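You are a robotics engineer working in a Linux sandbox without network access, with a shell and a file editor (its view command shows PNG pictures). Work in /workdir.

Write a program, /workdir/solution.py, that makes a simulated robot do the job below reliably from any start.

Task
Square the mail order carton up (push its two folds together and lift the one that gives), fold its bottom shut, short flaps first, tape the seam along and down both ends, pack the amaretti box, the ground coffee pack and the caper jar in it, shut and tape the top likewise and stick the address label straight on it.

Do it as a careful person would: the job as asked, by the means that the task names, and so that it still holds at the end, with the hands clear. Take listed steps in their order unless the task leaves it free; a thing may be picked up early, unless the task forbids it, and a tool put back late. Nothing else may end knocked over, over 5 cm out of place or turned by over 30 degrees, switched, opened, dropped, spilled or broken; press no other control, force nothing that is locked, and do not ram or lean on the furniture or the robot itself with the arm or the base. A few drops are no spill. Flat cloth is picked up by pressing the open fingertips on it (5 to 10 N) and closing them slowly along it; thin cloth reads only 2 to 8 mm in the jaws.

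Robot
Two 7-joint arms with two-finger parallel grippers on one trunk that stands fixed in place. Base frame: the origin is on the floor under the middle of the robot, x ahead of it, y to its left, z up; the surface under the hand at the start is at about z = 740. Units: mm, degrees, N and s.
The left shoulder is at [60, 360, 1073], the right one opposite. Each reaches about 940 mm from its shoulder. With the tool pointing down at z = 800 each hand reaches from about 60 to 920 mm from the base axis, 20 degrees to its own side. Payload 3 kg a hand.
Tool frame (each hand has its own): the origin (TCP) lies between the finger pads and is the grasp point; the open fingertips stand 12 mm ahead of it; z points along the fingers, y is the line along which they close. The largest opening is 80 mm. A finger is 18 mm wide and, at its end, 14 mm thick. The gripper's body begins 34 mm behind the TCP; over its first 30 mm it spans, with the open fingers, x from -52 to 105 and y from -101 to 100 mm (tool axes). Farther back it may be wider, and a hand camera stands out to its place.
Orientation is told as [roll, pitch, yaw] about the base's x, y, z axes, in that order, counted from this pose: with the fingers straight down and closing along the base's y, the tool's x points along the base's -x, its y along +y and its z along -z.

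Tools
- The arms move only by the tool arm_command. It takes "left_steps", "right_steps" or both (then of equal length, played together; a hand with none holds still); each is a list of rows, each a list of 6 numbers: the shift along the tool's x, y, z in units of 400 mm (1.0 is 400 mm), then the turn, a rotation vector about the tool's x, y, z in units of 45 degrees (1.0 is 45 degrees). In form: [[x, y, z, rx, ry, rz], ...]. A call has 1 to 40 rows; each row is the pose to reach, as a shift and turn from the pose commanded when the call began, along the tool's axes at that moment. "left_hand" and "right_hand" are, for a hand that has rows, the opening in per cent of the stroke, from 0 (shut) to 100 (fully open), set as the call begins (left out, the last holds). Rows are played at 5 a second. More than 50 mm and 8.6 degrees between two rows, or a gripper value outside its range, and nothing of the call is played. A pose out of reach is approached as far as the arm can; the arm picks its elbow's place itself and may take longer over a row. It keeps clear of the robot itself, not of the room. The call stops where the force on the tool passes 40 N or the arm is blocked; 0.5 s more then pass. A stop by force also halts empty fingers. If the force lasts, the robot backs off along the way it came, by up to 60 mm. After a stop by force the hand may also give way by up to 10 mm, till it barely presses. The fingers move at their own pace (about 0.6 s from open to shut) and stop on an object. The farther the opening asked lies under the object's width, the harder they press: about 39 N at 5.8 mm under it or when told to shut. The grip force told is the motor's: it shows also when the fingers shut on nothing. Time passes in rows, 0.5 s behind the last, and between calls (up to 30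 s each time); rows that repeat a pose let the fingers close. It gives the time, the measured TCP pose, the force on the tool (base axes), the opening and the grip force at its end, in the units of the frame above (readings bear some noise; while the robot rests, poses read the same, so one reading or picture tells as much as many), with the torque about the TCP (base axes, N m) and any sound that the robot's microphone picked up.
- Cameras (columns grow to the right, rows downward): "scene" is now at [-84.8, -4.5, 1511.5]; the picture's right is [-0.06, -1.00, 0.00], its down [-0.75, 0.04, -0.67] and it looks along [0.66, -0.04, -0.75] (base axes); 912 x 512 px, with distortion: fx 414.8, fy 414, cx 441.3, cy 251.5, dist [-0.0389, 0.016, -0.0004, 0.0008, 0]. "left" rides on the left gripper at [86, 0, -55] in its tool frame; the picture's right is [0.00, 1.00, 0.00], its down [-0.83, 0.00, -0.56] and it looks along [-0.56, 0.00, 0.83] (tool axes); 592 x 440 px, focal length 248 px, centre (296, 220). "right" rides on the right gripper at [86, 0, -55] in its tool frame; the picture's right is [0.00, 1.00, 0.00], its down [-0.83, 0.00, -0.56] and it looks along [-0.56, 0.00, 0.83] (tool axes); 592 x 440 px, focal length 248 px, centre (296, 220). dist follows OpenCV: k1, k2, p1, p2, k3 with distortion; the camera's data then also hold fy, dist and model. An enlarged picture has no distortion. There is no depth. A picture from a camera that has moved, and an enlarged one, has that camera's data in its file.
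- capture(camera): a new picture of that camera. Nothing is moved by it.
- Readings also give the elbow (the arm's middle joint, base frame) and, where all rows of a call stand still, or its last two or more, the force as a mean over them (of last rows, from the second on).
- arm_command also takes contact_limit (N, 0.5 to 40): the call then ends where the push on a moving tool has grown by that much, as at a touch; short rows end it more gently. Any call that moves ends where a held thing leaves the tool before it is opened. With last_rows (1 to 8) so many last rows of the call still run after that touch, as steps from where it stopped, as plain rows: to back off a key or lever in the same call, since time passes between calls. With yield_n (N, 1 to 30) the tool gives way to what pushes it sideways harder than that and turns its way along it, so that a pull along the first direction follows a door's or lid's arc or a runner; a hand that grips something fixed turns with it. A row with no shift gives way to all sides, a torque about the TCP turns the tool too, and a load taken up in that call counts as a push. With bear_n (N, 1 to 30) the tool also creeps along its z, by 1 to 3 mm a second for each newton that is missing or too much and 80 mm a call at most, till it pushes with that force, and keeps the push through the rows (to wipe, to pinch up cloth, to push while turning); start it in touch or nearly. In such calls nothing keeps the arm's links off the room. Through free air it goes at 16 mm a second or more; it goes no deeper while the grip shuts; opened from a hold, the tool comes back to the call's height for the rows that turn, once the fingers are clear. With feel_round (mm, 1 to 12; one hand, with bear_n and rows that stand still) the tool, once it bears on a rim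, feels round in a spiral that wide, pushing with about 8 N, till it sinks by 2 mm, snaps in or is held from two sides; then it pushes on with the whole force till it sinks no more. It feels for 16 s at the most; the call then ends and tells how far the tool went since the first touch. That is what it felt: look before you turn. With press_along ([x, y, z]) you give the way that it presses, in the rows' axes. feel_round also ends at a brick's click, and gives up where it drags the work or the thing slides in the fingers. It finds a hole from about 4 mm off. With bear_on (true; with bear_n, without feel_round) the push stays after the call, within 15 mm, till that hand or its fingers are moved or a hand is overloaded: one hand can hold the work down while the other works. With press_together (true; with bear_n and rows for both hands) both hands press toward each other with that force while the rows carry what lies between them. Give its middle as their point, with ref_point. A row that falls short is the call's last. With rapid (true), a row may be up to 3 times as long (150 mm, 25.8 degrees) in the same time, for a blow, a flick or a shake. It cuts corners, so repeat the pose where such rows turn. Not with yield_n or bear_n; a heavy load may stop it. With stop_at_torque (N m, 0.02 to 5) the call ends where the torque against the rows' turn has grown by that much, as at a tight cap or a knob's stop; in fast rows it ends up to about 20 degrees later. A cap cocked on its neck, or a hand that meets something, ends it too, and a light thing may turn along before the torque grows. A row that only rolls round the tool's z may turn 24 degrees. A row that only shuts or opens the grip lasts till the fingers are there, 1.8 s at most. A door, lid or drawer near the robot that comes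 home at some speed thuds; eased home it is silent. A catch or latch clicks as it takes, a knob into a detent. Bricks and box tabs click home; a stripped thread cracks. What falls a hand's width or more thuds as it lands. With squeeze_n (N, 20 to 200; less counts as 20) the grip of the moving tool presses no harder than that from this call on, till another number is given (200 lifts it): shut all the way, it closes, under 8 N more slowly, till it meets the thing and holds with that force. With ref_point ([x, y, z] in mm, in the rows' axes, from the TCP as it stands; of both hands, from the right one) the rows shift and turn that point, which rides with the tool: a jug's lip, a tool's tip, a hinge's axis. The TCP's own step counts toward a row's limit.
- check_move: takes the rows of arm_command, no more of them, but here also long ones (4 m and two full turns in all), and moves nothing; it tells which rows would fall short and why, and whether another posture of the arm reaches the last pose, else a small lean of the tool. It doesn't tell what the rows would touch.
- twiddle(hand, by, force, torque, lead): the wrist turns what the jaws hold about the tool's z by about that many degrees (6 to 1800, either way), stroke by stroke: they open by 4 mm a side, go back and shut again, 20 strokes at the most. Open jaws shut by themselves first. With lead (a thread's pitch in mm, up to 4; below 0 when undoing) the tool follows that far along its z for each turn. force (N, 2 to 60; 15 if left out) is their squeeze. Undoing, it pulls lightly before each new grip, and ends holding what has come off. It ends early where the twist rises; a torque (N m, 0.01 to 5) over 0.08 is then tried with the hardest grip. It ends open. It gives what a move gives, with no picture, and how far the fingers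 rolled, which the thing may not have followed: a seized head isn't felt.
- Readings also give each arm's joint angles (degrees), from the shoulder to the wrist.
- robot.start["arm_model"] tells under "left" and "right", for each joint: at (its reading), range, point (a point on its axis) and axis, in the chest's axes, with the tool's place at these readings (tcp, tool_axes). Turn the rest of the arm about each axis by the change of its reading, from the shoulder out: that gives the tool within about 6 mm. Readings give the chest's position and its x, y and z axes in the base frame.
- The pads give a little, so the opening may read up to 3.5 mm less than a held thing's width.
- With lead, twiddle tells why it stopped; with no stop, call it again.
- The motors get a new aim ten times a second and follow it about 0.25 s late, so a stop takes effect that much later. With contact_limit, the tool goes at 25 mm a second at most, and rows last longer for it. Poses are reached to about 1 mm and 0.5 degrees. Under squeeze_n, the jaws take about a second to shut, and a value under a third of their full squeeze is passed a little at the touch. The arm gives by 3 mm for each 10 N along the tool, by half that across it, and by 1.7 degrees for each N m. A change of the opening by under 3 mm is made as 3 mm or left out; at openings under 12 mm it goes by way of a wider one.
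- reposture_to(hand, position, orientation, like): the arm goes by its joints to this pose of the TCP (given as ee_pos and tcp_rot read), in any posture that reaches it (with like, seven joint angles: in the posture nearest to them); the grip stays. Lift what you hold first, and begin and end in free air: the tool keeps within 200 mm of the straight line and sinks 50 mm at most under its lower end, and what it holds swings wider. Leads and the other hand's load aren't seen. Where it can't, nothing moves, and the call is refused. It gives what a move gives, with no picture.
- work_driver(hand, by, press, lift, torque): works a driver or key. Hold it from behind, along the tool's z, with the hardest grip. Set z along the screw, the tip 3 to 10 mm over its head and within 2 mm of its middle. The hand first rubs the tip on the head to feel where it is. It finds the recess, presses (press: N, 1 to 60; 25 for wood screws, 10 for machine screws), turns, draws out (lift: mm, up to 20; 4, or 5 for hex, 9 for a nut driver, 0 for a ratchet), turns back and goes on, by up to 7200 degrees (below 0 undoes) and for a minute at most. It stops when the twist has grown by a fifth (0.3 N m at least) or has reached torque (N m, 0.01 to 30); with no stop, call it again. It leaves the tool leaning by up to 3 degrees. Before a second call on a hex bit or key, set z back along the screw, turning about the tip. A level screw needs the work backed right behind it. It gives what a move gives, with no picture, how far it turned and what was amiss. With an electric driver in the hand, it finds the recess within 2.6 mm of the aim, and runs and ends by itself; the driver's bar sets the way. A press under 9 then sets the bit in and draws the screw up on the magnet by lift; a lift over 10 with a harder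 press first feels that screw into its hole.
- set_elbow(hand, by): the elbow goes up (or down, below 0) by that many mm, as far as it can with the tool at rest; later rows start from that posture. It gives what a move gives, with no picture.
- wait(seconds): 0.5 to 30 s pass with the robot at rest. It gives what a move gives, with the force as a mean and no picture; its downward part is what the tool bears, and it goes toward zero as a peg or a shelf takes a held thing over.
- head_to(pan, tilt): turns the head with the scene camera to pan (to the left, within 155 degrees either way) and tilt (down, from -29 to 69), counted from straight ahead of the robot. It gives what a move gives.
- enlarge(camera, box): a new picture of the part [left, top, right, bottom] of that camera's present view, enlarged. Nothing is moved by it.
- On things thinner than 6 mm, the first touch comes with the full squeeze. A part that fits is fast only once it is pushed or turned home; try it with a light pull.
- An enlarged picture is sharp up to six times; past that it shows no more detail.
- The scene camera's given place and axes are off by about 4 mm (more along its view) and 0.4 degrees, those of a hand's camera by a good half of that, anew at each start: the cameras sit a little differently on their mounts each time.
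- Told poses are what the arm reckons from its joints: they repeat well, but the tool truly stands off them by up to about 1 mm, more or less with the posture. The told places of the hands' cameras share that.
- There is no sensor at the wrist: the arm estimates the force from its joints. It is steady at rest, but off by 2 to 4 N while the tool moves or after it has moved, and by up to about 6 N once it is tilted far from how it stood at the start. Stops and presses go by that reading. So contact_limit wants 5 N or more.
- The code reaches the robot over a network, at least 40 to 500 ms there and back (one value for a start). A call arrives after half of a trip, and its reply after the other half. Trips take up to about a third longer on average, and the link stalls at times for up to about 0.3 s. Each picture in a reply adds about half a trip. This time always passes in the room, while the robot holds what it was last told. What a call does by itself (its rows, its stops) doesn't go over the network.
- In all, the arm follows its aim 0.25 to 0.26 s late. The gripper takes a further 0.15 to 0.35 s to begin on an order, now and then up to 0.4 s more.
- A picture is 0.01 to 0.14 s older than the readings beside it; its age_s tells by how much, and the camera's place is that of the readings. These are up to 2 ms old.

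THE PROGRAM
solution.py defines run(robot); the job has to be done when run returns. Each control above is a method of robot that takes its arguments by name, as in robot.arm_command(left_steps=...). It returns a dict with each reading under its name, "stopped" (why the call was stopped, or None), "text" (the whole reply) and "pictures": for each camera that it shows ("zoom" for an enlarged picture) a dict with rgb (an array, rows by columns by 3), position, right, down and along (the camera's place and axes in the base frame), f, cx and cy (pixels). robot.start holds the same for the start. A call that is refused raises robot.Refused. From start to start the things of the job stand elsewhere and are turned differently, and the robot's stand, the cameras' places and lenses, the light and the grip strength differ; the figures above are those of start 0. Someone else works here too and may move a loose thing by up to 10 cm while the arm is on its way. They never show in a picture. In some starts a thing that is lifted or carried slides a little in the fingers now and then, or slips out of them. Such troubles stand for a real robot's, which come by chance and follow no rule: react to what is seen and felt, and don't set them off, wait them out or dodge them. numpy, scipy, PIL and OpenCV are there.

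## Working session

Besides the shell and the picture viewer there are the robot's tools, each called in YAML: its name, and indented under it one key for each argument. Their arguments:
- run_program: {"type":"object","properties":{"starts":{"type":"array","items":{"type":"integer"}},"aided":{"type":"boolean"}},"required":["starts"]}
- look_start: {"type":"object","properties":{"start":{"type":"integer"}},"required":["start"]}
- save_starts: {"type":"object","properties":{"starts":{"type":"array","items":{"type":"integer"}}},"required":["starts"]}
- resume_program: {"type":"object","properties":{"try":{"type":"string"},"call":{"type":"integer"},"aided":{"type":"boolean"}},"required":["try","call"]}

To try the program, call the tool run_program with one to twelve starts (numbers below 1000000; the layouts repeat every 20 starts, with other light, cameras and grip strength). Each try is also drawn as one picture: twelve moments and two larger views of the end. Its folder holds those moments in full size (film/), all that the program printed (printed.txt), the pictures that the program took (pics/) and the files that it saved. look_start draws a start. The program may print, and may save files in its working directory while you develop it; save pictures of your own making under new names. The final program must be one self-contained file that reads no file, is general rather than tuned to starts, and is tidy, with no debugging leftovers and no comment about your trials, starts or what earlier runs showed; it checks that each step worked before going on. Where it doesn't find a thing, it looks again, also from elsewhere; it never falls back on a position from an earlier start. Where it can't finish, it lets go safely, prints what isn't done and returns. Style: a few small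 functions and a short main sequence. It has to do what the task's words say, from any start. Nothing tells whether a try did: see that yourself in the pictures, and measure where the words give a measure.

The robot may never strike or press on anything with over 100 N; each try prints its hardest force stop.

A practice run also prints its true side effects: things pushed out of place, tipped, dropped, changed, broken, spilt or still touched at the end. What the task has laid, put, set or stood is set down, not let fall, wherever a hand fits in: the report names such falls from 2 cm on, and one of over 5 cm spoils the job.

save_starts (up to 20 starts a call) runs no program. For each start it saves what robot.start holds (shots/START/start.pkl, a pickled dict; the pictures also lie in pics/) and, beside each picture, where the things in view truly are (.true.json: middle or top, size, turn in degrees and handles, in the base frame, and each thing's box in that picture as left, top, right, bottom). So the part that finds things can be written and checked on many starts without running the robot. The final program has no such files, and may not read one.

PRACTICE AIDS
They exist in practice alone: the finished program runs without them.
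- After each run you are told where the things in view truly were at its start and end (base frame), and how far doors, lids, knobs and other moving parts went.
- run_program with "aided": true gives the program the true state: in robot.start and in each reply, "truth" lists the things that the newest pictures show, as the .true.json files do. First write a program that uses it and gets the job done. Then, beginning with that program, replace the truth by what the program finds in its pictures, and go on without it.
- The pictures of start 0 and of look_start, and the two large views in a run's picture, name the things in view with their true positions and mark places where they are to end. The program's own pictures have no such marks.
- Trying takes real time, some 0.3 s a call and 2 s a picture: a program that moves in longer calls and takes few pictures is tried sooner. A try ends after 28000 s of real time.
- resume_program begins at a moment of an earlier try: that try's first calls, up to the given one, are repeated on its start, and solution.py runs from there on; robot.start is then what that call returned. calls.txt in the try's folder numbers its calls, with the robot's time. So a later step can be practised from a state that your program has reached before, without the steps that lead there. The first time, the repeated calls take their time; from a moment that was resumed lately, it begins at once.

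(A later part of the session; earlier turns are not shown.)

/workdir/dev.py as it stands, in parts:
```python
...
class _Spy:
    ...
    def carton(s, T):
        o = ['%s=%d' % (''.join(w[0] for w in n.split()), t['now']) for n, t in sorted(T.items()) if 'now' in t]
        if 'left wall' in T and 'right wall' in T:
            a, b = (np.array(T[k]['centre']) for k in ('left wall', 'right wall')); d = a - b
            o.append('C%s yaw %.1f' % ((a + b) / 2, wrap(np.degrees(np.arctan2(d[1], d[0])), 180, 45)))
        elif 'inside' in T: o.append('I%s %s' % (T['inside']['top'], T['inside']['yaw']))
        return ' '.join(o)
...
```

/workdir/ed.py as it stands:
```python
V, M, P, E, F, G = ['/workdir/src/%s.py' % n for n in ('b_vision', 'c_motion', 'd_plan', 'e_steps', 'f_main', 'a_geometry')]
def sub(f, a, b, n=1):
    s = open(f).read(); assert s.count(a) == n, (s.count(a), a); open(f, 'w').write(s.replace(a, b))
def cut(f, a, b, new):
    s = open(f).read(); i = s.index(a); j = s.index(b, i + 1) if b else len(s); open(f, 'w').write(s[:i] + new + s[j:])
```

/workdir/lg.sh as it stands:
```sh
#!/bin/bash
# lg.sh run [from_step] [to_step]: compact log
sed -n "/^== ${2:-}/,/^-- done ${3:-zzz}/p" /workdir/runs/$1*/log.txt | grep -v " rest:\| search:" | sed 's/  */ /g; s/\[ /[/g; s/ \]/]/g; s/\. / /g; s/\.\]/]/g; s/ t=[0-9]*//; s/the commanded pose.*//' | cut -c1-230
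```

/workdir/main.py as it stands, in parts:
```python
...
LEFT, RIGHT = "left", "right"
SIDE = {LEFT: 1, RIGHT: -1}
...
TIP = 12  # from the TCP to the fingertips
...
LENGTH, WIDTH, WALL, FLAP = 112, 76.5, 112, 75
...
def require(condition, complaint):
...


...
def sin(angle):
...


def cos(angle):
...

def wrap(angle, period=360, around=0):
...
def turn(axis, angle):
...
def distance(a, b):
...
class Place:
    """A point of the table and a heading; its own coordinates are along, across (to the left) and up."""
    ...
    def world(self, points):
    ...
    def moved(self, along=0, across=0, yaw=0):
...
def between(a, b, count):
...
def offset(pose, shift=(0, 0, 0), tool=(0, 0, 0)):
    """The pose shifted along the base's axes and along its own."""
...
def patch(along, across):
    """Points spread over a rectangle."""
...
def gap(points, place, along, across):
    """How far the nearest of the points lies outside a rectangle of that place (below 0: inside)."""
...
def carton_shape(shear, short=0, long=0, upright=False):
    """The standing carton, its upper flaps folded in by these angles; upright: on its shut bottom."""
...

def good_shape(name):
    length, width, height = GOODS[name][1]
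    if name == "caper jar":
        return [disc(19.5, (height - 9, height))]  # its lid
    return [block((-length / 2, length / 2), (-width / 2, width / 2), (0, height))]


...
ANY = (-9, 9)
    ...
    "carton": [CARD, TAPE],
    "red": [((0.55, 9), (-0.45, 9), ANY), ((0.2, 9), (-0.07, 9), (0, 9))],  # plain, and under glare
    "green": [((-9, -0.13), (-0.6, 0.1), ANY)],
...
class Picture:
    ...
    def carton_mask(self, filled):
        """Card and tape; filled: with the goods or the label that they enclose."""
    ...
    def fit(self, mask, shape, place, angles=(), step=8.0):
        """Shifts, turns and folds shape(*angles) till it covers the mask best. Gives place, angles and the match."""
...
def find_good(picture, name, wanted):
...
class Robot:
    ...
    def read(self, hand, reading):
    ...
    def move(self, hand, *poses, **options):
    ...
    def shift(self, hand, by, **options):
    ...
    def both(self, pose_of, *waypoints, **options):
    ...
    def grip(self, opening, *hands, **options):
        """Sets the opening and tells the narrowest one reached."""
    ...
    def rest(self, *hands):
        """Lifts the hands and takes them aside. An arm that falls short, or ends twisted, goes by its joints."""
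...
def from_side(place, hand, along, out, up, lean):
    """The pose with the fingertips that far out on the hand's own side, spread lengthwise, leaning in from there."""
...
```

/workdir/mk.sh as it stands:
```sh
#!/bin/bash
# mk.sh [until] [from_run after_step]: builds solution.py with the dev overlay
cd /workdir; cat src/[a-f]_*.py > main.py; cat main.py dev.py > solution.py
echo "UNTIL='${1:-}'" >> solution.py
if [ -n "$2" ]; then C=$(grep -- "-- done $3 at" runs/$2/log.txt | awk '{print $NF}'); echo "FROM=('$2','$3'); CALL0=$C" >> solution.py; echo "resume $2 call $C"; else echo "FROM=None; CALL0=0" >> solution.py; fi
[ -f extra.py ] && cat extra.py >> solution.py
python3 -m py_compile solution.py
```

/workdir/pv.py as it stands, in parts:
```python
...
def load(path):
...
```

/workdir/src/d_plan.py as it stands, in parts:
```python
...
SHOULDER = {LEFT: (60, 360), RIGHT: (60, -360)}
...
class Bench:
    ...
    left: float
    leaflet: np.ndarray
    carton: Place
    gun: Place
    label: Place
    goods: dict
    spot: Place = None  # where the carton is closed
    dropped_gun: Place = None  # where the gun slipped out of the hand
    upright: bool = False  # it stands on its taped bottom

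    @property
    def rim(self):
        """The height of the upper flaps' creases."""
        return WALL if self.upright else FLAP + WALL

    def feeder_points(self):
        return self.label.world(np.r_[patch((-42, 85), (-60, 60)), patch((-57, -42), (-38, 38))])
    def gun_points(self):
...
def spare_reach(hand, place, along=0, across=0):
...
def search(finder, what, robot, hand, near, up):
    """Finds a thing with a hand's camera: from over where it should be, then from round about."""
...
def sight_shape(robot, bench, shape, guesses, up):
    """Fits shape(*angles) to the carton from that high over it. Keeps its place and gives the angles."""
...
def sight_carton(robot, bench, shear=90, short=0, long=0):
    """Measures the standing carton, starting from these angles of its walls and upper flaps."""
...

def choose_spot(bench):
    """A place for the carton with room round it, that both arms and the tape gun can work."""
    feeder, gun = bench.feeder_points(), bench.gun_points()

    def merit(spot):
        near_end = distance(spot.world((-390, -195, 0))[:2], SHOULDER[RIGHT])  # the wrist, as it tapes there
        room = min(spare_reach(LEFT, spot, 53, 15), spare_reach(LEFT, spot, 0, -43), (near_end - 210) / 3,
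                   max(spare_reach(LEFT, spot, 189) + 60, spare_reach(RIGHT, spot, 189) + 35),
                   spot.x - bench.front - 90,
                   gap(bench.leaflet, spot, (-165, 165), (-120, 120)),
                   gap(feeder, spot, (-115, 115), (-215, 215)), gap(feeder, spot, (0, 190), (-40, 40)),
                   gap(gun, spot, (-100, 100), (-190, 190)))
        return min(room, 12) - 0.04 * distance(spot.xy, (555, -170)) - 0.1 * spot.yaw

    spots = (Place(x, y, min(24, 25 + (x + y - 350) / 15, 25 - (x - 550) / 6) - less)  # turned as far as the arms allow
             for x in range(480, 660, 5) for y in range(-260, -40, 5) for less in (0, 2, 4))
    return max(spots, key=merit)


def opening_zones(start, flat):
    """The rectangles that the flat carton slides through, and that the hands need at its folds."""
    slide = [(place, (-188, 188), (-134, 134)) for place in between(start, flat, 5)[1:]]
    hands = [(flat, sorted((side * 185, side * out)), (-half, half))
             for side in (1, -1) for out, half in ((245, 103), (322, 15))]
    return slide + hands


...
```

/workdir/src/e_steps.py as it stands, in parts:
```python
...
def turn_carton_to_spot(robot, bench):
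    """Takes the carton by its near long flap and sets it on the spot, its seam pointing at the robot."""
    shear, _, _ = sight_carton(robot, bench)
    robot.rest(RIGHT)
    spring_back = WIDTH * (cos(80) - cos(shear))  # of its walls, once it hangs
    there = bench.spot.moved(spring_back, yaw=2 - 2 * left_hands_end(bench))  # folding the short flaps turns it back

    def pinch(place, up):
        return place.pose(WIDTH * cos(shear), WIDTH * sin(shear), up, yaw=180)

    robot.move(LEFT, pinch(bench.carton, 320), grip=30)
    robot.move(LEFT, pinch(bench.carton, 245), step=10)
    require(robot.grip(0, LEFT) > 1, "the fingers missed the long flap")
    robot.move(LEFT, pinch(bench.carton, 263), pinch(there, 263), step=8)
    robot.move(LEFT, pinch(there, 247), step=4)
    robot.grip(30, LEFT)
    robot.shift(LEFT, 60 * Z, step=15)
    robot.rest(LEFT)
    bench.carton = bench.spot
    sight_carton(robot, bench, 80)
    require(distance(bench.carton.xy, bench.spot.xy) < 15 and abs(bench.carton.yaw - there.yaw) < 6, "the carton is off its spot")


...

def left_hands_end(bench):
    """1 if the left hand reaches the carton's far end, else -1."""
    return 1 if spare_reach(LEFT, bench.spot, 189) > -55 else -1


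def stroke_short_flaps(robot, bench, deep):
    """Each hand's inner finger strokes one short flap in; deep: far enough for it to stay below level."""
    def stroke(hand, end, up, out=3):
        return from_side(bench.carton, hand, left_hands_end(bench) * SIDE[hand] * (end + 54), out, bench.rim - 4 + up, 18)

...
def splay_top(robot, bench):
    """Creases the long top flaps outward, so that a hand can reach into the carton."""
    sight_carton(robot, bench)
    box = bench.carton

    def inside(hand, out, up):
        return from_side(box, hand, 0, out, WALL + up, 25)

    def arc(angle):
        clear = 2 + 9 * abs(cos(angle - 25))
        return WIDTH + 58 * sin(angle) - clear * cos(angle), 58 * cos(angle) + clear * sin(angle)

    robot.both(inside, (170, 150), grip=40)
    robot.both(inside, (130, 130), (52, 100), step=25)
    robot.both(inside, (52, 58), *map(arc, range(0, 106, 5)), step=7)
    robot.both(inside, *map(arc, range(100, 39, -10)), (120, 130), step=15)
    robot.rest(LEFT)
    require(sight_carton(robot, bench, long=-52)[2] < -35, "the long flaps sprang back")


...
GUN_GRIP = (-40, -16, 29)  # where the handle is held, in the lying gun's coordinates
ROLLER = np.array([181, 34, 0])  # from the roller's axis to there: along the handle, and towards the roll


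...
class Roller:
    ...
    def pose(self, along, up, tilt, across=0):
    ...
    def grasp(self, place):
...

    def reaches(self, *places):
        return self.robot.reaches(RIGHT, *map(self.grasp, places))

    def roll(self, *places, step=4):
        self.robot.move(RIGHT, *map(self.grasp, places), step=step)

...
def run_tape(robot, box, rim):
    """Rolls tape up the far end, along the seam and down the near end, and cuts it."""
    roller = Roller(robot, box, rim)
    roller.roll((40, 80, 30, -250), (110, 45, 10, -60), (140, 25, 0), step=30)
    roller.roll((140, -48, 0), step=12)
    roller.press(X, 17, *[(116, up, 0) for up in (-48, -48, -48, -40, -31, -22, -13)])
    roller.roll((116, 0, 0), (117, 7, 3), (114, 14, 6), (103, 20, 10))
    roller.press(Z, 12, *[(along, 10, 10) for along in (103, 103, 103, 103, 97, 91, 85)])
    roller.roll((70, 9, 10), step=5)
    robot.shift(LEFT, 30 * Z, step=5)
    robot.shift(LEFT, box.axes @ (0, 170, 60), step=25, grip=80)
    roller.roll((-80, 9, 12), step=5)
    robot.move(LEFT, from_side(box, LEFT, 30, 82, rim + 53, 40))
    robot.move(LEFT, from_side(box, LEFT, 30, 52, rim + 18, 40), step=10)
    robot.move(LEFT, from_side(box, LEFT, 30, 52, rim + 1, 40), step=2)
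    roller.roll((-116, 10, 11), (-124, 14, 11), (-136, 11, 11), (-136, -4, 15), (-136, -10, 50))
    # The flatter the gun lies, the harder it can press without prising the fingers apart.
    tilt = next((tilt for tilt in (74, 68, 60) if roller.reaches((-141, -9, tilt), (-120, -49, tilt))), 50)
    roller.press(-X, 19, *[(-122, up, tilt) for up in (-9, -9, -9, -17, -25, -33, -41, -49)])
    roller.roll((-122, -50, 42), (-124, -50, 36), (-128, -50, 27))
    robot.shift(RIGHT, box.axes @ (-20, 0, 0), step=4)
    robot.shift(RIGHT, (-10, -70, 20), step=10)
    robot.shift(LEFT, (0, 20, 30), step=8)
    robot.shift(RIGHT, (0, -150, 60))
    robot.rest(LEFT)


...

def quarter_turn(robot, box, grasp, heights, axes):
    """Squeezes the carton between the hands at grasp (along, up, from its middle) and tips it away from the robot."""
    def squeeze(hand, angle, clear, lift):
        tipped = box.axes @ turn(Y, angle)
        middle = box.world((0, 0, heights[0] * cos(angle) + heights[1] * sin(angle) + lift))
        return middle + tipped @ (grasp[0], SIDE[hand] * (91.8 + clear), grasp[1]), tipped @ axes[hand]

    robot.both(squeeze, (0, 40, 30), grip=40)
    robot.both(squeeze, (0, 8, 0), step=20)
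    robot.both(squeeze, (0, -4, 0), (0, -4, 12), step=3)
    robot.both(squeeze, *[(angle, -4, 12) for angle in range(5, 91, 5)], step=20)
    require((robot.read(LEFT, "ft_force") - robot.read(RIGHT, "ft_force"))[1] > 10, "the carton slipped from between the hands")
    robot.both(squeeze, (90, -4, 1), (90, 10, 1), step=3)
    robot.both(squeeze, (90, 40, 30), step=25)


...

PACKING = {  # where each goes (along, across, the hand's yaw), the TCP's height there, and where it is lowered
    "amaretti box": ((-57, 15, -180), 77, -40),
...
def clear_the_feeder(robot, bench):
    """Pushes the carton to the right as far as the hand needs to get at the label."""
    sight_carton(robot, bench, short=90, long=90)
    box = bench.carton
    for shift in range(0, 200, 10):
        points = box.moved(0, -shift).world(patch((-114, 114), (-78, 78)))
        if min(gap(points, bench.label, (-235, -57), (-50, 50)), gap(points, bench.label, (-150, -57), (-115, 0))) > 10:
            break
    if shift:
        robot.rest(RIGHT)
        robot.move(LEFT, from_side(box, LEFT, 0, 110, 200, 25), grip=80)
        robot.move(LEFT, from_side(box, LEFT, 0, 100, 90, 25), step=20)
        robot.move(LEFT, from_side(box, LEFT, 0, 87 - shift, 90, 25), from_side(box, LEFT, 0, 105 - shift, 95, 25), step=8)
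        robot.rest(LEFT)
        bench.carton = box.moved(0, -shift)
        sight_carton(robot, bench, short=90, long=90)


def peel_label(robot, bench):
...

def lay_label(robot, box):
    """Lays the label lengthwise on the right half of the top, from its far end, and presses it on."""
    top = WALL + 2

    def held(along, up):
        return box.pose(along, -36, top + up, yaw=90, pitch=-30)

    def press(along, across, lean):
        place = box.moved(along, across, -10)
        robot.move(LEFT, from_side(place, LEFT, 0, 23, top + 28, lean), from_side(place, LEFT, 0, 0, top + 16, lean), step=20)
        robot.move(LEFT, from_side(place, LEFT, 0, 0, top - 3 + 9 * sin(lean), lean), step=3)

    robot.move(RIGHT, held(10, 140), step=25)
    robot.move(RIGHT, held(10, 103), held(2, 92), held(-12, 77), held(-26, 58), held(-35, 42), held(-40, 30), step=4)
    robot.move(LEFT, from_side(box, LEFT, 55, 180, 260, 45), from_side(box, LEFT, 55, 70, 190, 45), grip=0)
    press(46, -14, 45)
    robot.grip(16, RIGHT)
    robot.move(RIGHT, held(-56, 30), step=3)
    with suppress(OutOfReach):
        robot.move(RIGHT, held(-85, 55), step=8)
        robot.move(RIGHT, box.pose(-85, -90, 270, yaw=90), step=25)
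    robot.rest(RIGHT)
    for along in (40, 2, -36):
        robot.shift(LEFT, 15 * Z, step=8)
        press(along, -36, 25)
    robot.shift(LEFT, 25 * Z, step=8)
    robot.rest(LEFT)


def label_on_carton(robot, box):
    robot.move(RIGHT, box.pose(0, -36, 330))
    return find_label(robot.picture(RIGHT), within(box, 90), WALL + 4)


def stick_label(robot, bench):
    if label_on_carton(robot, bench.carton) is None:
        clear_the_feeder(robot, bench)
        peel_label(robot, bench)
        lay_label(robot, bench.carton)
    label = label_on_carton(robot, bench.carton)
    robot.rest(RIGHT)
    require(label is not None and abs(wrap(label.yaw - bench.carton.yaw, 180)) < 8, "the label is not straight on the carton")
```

```bash
cd /workdir && cp -r src src_072
python3 - <<'E'
from ed import *
sub(V,'''"red": [((0.55, 9), (-0.45, 9), ANY), ((0.2, 9), (-0.07, 9), (0, 9))],  # plain, and under glare''',
'''"red": [((0.9, 9), ANY, ANY), ((0.55, 9), (-0.45, 9), ANY), ((0.2, 9), (-0.07, 9), (0, 9))],  # deep, plain, under glare''')
sub(G,'''def good_shape(name):''','''def middle_height(tip):
    """Of the carton with its bottom shut, tipped so far from bottom up."""
    return 94.7 * abs(cos(tip)) + 114 * abs(sin(tip))


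def tipped_shape(tip):
    tip = 90 * round(tip / 90)
    return [(part - middle_height(0) * Z) @ turn(Y, -tip) + middle_height(tip) * Z for part in carton_shape(90, 90, 90)]


def good_shape(name):''')
cut(P,'def choose_spot','def opening_zones','''def askew(spot):
    """The spot turned as far as the arms allow: the tape gun needs that at the near end while the bottom is up."""
    return Place(spot.x, spot.y, min(24, 25 + (spot.x + spot.y - 350) / 15, 25 - (spot.x - 550) / 6))


def choose_spot(bench):
    """A place for the carton with room round it, that both arms and the tape gun can work."""
    feeder, gun = bench.feeder_points(), bench.gun_points()

    def merit(spot):
        wrist = distance(askew(spot).world((-390, -195, 0))[:2], SHOULDER[RIGHT])  # as it tapes the near end
        room = min(spare_reach(LEFT, spot, 53, 15), spare_reach(LEFT, spot, 0, -43), (wrist - 210) / 3,
                   max(spare_reach(LEFT, spot, 189) + 60, spare_reach(RIGHT, askew(spot), 189) + 35),
                   spot.x - bench.front - 90,
                   gap(bench.leaflet, spot, (-165, 165), (-120, 120)),
                   gap(feeder, spot, (-115, 115), (-215, 215)), gap(feeder, spot, (0, 190), (-40, 40)),
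                   gap(gun, spot, (-100, 100), (-190, 190)))
        return min(room, 12) - 0.04 * distance(spot.xy, (555, -170))

    places = (Place(x, y) for x in range(480, 660, 5) for y in range(-260, -40, 5))
    return max((place.moved(yaw=min(15, askew(place).yaw)) for place in places), key=merit)


''')
sub(P,'''    upright: bool = False  # it stands on its taped bottom''','''    upright: bool = False  # its bottom is no longer up''')
sub(E,'''    there = bench.spot.moved(spring_back, yaw=2 - 2 * left_hands_end(bench))  # folding the short flaps turns it back
''','''    spot = askew(bench.spot)
    there = spot.moved(spring_back, yaw=2 - 2 * left_hands_end(spot))  # folding the short flaps turns it back
''')
sub(E,'''    bench.carton = bench.spot
    sight_carton(robot, bench, 80)
    require(distance(bench.carton.xy, bench.spot.xy) < 15''','''    bench.carton = spot
    sight_carton(robot, bench, 80)
    require(distance(bench.carton.xy, spot.xy) < 15''')
sub(E,'''def left_hands_end(bench):''','''def left_hands_end(box):''')
sub(E,'''spare_reach(LEFT, bench.spot, 189) > -55''','''spare_reach(LEFT, box, 189) > -55''')
sub(E,'''        return from_side(bench.carton, hand, left_hands_end(bench) * SIDE[hand] * (end + 54), out, bench.rim - 4 + up, 18)''',
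'''        return from_side(box, hand, left_hands_end(box) * SIDE[hand] * (end + 54), out, bench.rim - 4 + up, 18)''')
sub(E,'''    def stroke(hand, end, up, out=3):''','''    box = bench.carton

    def stroke(hand, end, up, out=3):''')
sub(E,'''ROLLER = np.array([181, 34, 0])  # from the roller's axis to there: along the handle, and towards the roll
''','''ROLLER = (181, 34, 0)  # from the roller's axis to there: along the handle, and towards the roll
HANDLE_END = (294, 34, 0)
''')
sub(E,'''    def reaches(self, *places):
        return self.robot.reaches(RIGHT, *map(self.grasp, places))
''','''    def reaches(self, *places):
        """Tells if the arm gets there, with the handle's end clear of the arm's own column."""
        ends = [offset(self.pose(*place), tool=HANDLE_END)[0][:2] for place in places]
        return distance(ends, SHOULDER[RIGHT]).min() > 84 and self.robot.reaches(RIGHT, *map(self.grasp, places))
''')
sub(E,'for tilt in (74, 68, 60) if','for tilt in (74, 68, 62, 56) if')
cut(E,'def quarter_turn','PACKING = {','''def quarter_turn(robot, start, end, tip, grasp, axes):
    """Squeezes the carton between the hands at grasp (along and up from its middle) and tips it away from the robot."""
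    places = between(start, end, 91)

    def squeeze(hand, angle, clear, lift):
        tipped = places[angle].axes @ turn(Y, angle)
        middle = places[angle].world((middle_height(tip + angle) + lift) * Z)
        return middle + tipped @ (grasp[0], SIDE[hand] * (91.8 + clear), grasp[1]), tipped @ axes[hand]

    robot.both(squeeze, (0, 40, 30), grip=40)
    robot.both(squeeze, (0, 10, 0), step=20)
    robot.both(squeeze, (0, -4, 0), (0, -4, 12), step=3)
    robot.both(squeeze, *[(angle, -4, 12) for angle in range(5, 91, 5)], step=20)
    require((robot.read(LEFT, "ft_force") - robot.read(RIGHT, "ft_force"))[1] > 5, "the carton slipped from between the hands")
    robot.both(squeeze, (90, -4, 1), (90, 10, 1), step=3)
    robot.both(squeeze, (90, 40, 30), step=25)


def sight_tipped_carton(robot, bench):
    """Tells how far the carton has been tipped from bottom up: 0, 90 or 180."""
    return sight_shape(robot, bench, tipped_shape, ([90], [180 * bench.upright]), 470)[0]


def turn_over(robot, bench):
    """Tips the carton onto its far end and on onto its bottom; it ends on its spot."""
    tip = sight_tipped_carton(robot, bench)
    box, spot, origin = bench.carton, bench.spot, Place(0, 0)
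    if tip < 180:
        robot.both(lambda hand: from_side(box, hand, -68, 170, 290, 40), ())
        if tip < 90:
            near = box.moved(-68)  # the squeeze turns the carton about this point, to where the wrists can follow
            box = Place(near.x, near.y, min(near.yaw, askew(spot).yaw - 2)).moved(68)
            quarter_turn(robot, box, spot, 0, (-68, 75), {hand: from_side(origin, hand, 0, 0, 0, 82)[1] for hand in SIDE})
            box = bench.carton = spot
        bench.upright = True
        axes = {hand: turn(Y, -90) @ from_side(origin, hand, 0, 0, 0, 78)[1] @ turn(Z, 180) for hand in SIDE}
        quarter_turn(robot, box, spot, 90, (-15.5, 68), axes)
        robot.both(lambda hand: (spot.world((30, SIDE[hand] * 170, 230)), robot.aim[hand][1]), ())
        robot.both(lambda hand: spot.pose(0, SIDE[hand] * 230, 300), ())
        robot.rest(LEFT)
    require(sight_tipped_carton(robot, bench) == 180, "the carton is not upright")


''')
sub(E,'''        points = box.moved(0, -shift).world(patch((-114, 114), (-78, 78)))
        if min(gap(points, bench.label, (-235, -57), (-50, 50)), gap(points, bench.label, (-150, -57), (-115, 0))) > 10:
            break
''','''        there = box.moved(0, -shift)
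        points = there.world(patch((-114, 114), (-78, 78)))
        room = min(gap(points, bench.label, (-235, -57), (-50, 50)), gap(points, bench.label, (-150, -57), (-115, 0)))
        if room > 10 or gap(bench.gun_points(), there, (-114, 114), (-78, 78)) < 30:
            break
''')
sub(E,'''        bench.carton = box.moved(0, -shift)
''','''        bench.carton = there
''')
cut(E,'def lay_label','def label_on_carton','''def lay_label(robot, box):
    """Lays the label lengthwise on the right half of the top, from its far end, which the left hand pins down."""
    def held(along, up):
        return box.pose(along, -36, WALL + up, yaw=90, pitch=-30)

    def pin(out, up):
        return from_side(box.moved(46, -14, -10), LEFT, 0, out, WALL + up, 45)

    robot.move(RIGHT, held(10, 142), step=25)
    robot.move(RIGHT, held(10, 105), held(2, 94), held(-12, 79), held(-26, 60), held(-35, 44), held(-40, 32), step=4)
    robot.move(LEFT, pin(190, 150), pin(85, 80), grip=0)
    robot.move(LEFT, pin(23, 30), pin(0, 18), step=20)
    robot.move(LEFT, pin(0, 5.4), step=3)
    robot.grip(16, RIGHT)
    robot.move(RIGHT, held(-56, 32), step=3)
    with suppress(OutOfReach):
        robot.move(RIGHT, held(-85, 57), step=8)
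        robot.move(RIGHT, box.pose(-85, -90, 270, yaw=90), step=25)
    robot.rest(RIGHT)
    robot.shift(LEFT, 25 * Z, step=8)
    robot.rest(LEFT)


def press_label(robot, label):
    robot.move(RIGHT, label.pose(0, 0, WALL + 90), grip=30)
    for along in (40, 0, -40):
        robot.move(RIGHT, label.pose(along, 0, WALL + 30), step=20)
        robot.move(RIGHT, label.pose(along, 0, WALL + TIP - 1), label.pose(along, 0, WALL + 30), step=3)


''')
cut(E,'def stick_label',None,'''def stick_label(robot, bench):
    if label_on_carton(robot, bench.carton) is None:
        clear_the_feeder(robot, bench)
        peel_label(robot, bench)
        lay_label(robot, bench.carton)
    label = label_on_carton(robot, bench.carton)
    require(label is not None and abs(wrap(label.yaw - bench.carton.yaw, 180)) < 8, "the label is not straight on the carton")
    press_label(robot, label)
    robot.rest(RIGHT)
''')
E
python3 tspot.py 2>&1 | sed 's/ \* / /'; ./lg.sh 072_start15 stick_label | grep "lay_label\|picture" | sed 's/ T\[[^]]*\]//g' | cut -c1-130
```

```text
0 550.0 -170.0 15 [192  15   3  96  90 126  43  64 150]
1 485.0 -235.0 15 [192   3  13 178  80 121   3 125 227]
2 620.0 -110.0 13 [227   9 -27  10  10 132  52 128 209]
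3 550.0 -170.0 15 [192  15   3  96  95 124  18 115 246]
4 530.0 -190.0 15 [187  13   7 122  70  99  13  52 122]
5 550.0 -170.0 15 [192  15   3  96  90  60  93 213  64]
6 550.0 -170.0 15 [192  15   3  96  60  48  69  64 246]
7 565.0 -165.0 15 [202   9  -6  80  10 116  78  11 206]
8 610.0 -120.0 15 [229   9 -20  23  10 240  86  95 262]
9 550.0 -170.0 15 [192  15   3  96  95 112  31 175 151]
10 530.0 -185.0 15 [184  16  10 120 130  13  62 166 127]
11 615.0 -115.0 14 [228   9 -24  16  10 152 107  32 375]
12 550.0 -170.0 15 [192  15   3  96  35 160  95  58 169]
13 550.0 -170.0 15 [192  15   3  96  35 154  81 114 196]
14 520.0 -200.0 15 [186  11   9 134  50  74  14 140 174]
15 575.0 -150.0 15 [205  13  -6  66  10 111  74  13 328]
16 550.0 -170.0 15 [192  15   3  96 135  76  25 142 218]
17 515.0 -220.0 15 [197  -2   0 145   0 155  -1 109  98]
18 565.0 -160.0 15 [200  12  -3  79  10 112  77  15 248]
19 550.0 -170.0 15 [192  15   3  96  50  79  39  19 209]
[486] picture right bbf=90 btf=90 bw=92 ftf=90 lbf=89 ltf=90 lw=87 rbf=89 rtf=90 rw=87 C[574.5 -131.5 797] yaw 23.5 
[488] picture right bbf=90 btf=90 bw=92 fbf=90 ftf=90 lbf=89 ltf=90 lw=87 rtf=90 rw=87 C[574.5 -131.5 797] yaw 23.5 
[496] picture right bbf=90 btf=90 bw=92 fbf=90 ftf=90 lbf=89 ltf=89 lw=87 rbf=89 rtf=89 rw=87 C[625.5 -246.5 797] yaw 23.9 
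[498] picture right bbf=90 btf=90 bw=92 fbf=90 ftf=90 ltf=89 lw=87 rbf=89 rtf=89 rw=87 C[625.5 -246.5 797] yaw 23.9 
[507] lay_label:1325 r p[649.9 -274.3 994.4] r[-30 0 114] F[0.4 -1 1] o0.4 g25 e1370 
[508] lay_label:1326 r p[604.1 -294.2 883.7] r[-30 0 114] F[1.7 -0.6 0.1] o0.4 g26 e1348 
[509] lay_label:1327 l p[644.3 -151.3 938.6] r[0 -45 -66] F[-3.8 2.3 0.7] o0.0 g20 e1265 
[510] lay_label:1328 l p[671.9 -231.3 879.3] r[0 -45 -76] F[-2 0.9 1.4] o0.0 g20 e1164 
[511] lay_label:1328 l p[672.2 -231.7 870.1] r[0 -45 -76] F[-4.5 1.3 6.5] o0.0 g20 e1158 
[512] lay_label:1329 r p[603 -294.2 882.9] r[-30 0 114] F[-0.1 -1.3 -0.4] o16.3 g0 e1347 
[513] lay_label:1330 r p[589 -301.2 884.8] r[-30 0 114] F[-1 -2.3 0.8] o16.3 g0 e1352 
[514] lay_label:1332 r p[562.7 -312.3 909.4] r[-30 0 114] F[-2 -1.6 0.1] o16.3 g0 e1368 
[515] lay_label:1333 r p[584.3 -361.4 1010.4] r[0 0 114] F[0.2 -1.3 -1.6] o16.3 g0 e1374 
[518] lay_label:1336 l p[672 -231.7 881.4] r[0 -45 -76] F[-3.8 -0.4 -0.5] o0.0 g20 e1165 
[519] lay_label:1337 l p[675.7 -257.6 881.6] r[0 -25 -76] F[-3.6 -0.5 1.6] o0.0 g20 e1078 
[520] lay_label:1337 l p[676.2 -257.8 870.2] r[0 -25 -76] F[-4.4 0.7 5.4] o0.0 g20 e1066 
[521] lay_label:1336 l p[676 -257.3 881.1] r[0 -25 -76] F[-3 -0.1 0.4] o0.0 g20 e1076 
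[522] lay_label:1337 l p[641.2 -272.1 881.5] r[0 -25 -76] F[-2.7 0.5 1.4] o0.0 g19 e1121 
[523] lay_label:1337 l p[641.4 -273.2 870] r[0 -25 -76] F[-3.6 1.3 6.2] o0.0 g20 e1114 
[524] lay_label:1336 l p[641.4 -272.9 880.7] r[0 -25 -76] F[-3.4 0.1 1] o0.0 g20 e1119 
[525] lay_label:1337 l p[606.6 -288.1 881.1] r[0 -25 -76] F[-1.5 -0.9 0.3] o0.0 g20 e1144 
[526] lay_label:1337 l p[606.7 -288.1 870.1] r[0 -25 -76] F[-4.3 1.8 6.9] o0.0 g20 e1137 
[527] lay_label:1338 l p[607.1 -288.2 891.2] r[0 -25 -76] F[-2.2 -1 -1.5] o0.0 g19 e1147 
[531] picture right bbf=90 btf=90 bw=92 fbf=90 ftf=90 lbf=89 ltf=89 lw=87 rbf=89 rtf=89 rw=87 C[623 -248 797] yaw 23.8 
```

```bash
cd /workdir && python3 - <<'E'
from ed import *
sub(E,"robot.move(RIGHT, label.pose(0, 0, WALL + 90), grip=30)","robot.move(RIGHT, label.pose(0, 0, WALL + 90), grip=0)")
E
cat > t7.py <<'E'
from pv import *
import re
# the tipped shapes on pictures taken before and after turning over
for r in ('072_start7','072_start15','070_start12'):
    log=open(f'runs/{r}/log.txt').read()
    for step,up in (('turn_over',False),('splay_top',True)):
        m=re.search(r'== %s\n.*?\[(\d+)\] picture right.*?saw carton \((\S+) (\S+) (\S+)\)'%step,log,re.S)
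        p=load(f'runs/{r}/p{int(m[1]):03d}_right.png'); pl=Place(*map(float,m.groups()[1:]))
        print(r,step,pl,[(t,np.round([f[0].x,f[0].y,f[0].yaw],1),f[1],round(f[2],2)) for t in (90,180*up) for f in [p.fit(p.carton_mask(up),tipped_shape,pl,[t],step=16)]])
p=load('runs/072_start7/p249_left.png'); print(find_good(p,'amaretti box',lambda p:True))
E
python3 t7.py; cat tv1.py | head -30; ls extra.py; ./mk.sh
```

```text
072_start7 turn_over Place(x=562.0, y=-161.2, yaw=20.1) [(90, array([ 541.2, -163.2,   16.5]), array([90.]), np.float64(0.85)), (0, array([ 561. , -162. ,   19.8]), array([0.]), np.float64(0.95))]
072_start7 splay_top Place(x=562.0, y=-159.8, yaw=19.4) [(90, array([ 539. , -155.8,   17.6]), array([90.]), np.float64(0.83)), (180, array([ 559.8, -159.8,   20. ]), array([180.]), np.float64(0.95))]
072_start15 turn_over Place(x=571.0, y=-143.8, yaw=22.8) [(90, array([ 549. , -145.8,   19.5]), array([90.]), np.float64(0.85)), (0, array([ 569.5, -143.8,   22.2]), array([0.]), np.float64(0.95))]
072_start15 splay_top Place(x=570.0, y=-138.8, yaw=20.4) [(90, array([ 546. , -140.8,   24.6]), array([90.]), np.float64(0.84)), (180, array([ 565.5, -138.8,   21.9]), array([180.]), np.float64(0.95))]
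070_start12 turn_over Place(x=556.8, y=-164.0, yaw=14.9) [(90, array([ 534.8, -171.8,   13.7]), array([90.]), np.float64(0.86)), (0, array([ 554.3, -165.2,   14.3]), array([0.]), np.float64(0.96))]
070_start12 splay_top Place(x=556.8, y=-159.0, yaw=13.4) [(90, array([ 535.3, -169.5,   16.4]), array([90.]), np.float64(0.84)), (180, array([ 553.6, -159.8,   14.3]), array([180.]), np.float64(0.97))]
Place(x=np.float64(580.0992431640625), y=np.float64(220.6250457763672), yaw=np.float64(-0.1618148803710966))
import glob,json,time,sys
exec(open('src/a_geometry.py').read()+open('src/b_vision.py').read())
from geo import load
from lays import *
def err(p,t,off=0,dy=0,per=180):
    if p is None: return '   MISSING    '
    if t is None: return '     (seen)   '
    q=Place(*t['centre'][:2],t['yaw']).moved(off)
    return '%5.1f%5.1f%5.1f'%(p.x-q.x,p.y-q.y,wrap(p.yaw-q.yaw-dy,per))
for s in range(10):
    T=layout(s); P=Picture(load(f'runs/013_start{s}/pics/003_scene.png'),False); t0=time.time()
    front,left,f=find_table(P)
    on=lambda p: front<p.x<front+600 and -950<p.y<left
    c=find_flat_carton(P,on)
    o='%d f%4d l%4d C%s'%(s,front-EDGE[s],left,err(c,T.get('mail order carton'),75))
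    for n in GOODS: o+=' |'+err(find_good(P,n,lambda p:on(p) and p.y>c.y),T[n],per=1 if 'jar' in n else 180)
    o+=' |L'+err(find_label(P,on),T['address label'],dy=90)+' |G'+err(find_gun(P,lambda p:on(p) and p.y<c.y),T['red tape gun'])
    t=T.get('carton leaflet')
    print(o,f[f[:,0].argmin(),:2],t and (t['centre'][0]-96),'%.1fs'%(time.time()-t0))
for s in range(10):
    T=layout(s); o='%d'%s
    def near(n): return lambda p: distance(p.xy,T[n]['centre'][:2])<170
    P=Picture(load(f'runs/013_start{s}/pics/005_left.png'),True)
    for n in GOODS: o+=' |'+err(find_good(P,n,near(n)),T[n],per=1 if 'jar' in n else 180)
    o+=' |L'+err(find_label(P,near('address label')),T['address label'],dy=90)
    P=Picture(load(f'runs/013_start{s}/pics/006_right.png'),True)
    o+=' |G'+err(find_gun(P,near('red tape gun')),T['red tape gun'])
    P=Picture(load(f'runs/013_start{s}/pics/009_right.png'),True)
    o+=' |C'+err(find_flat_carton(P,lambda p:True),T.get('mail order carton'),75)
    print(o)ls: cannot access 'extra.py': No such file or directory
```

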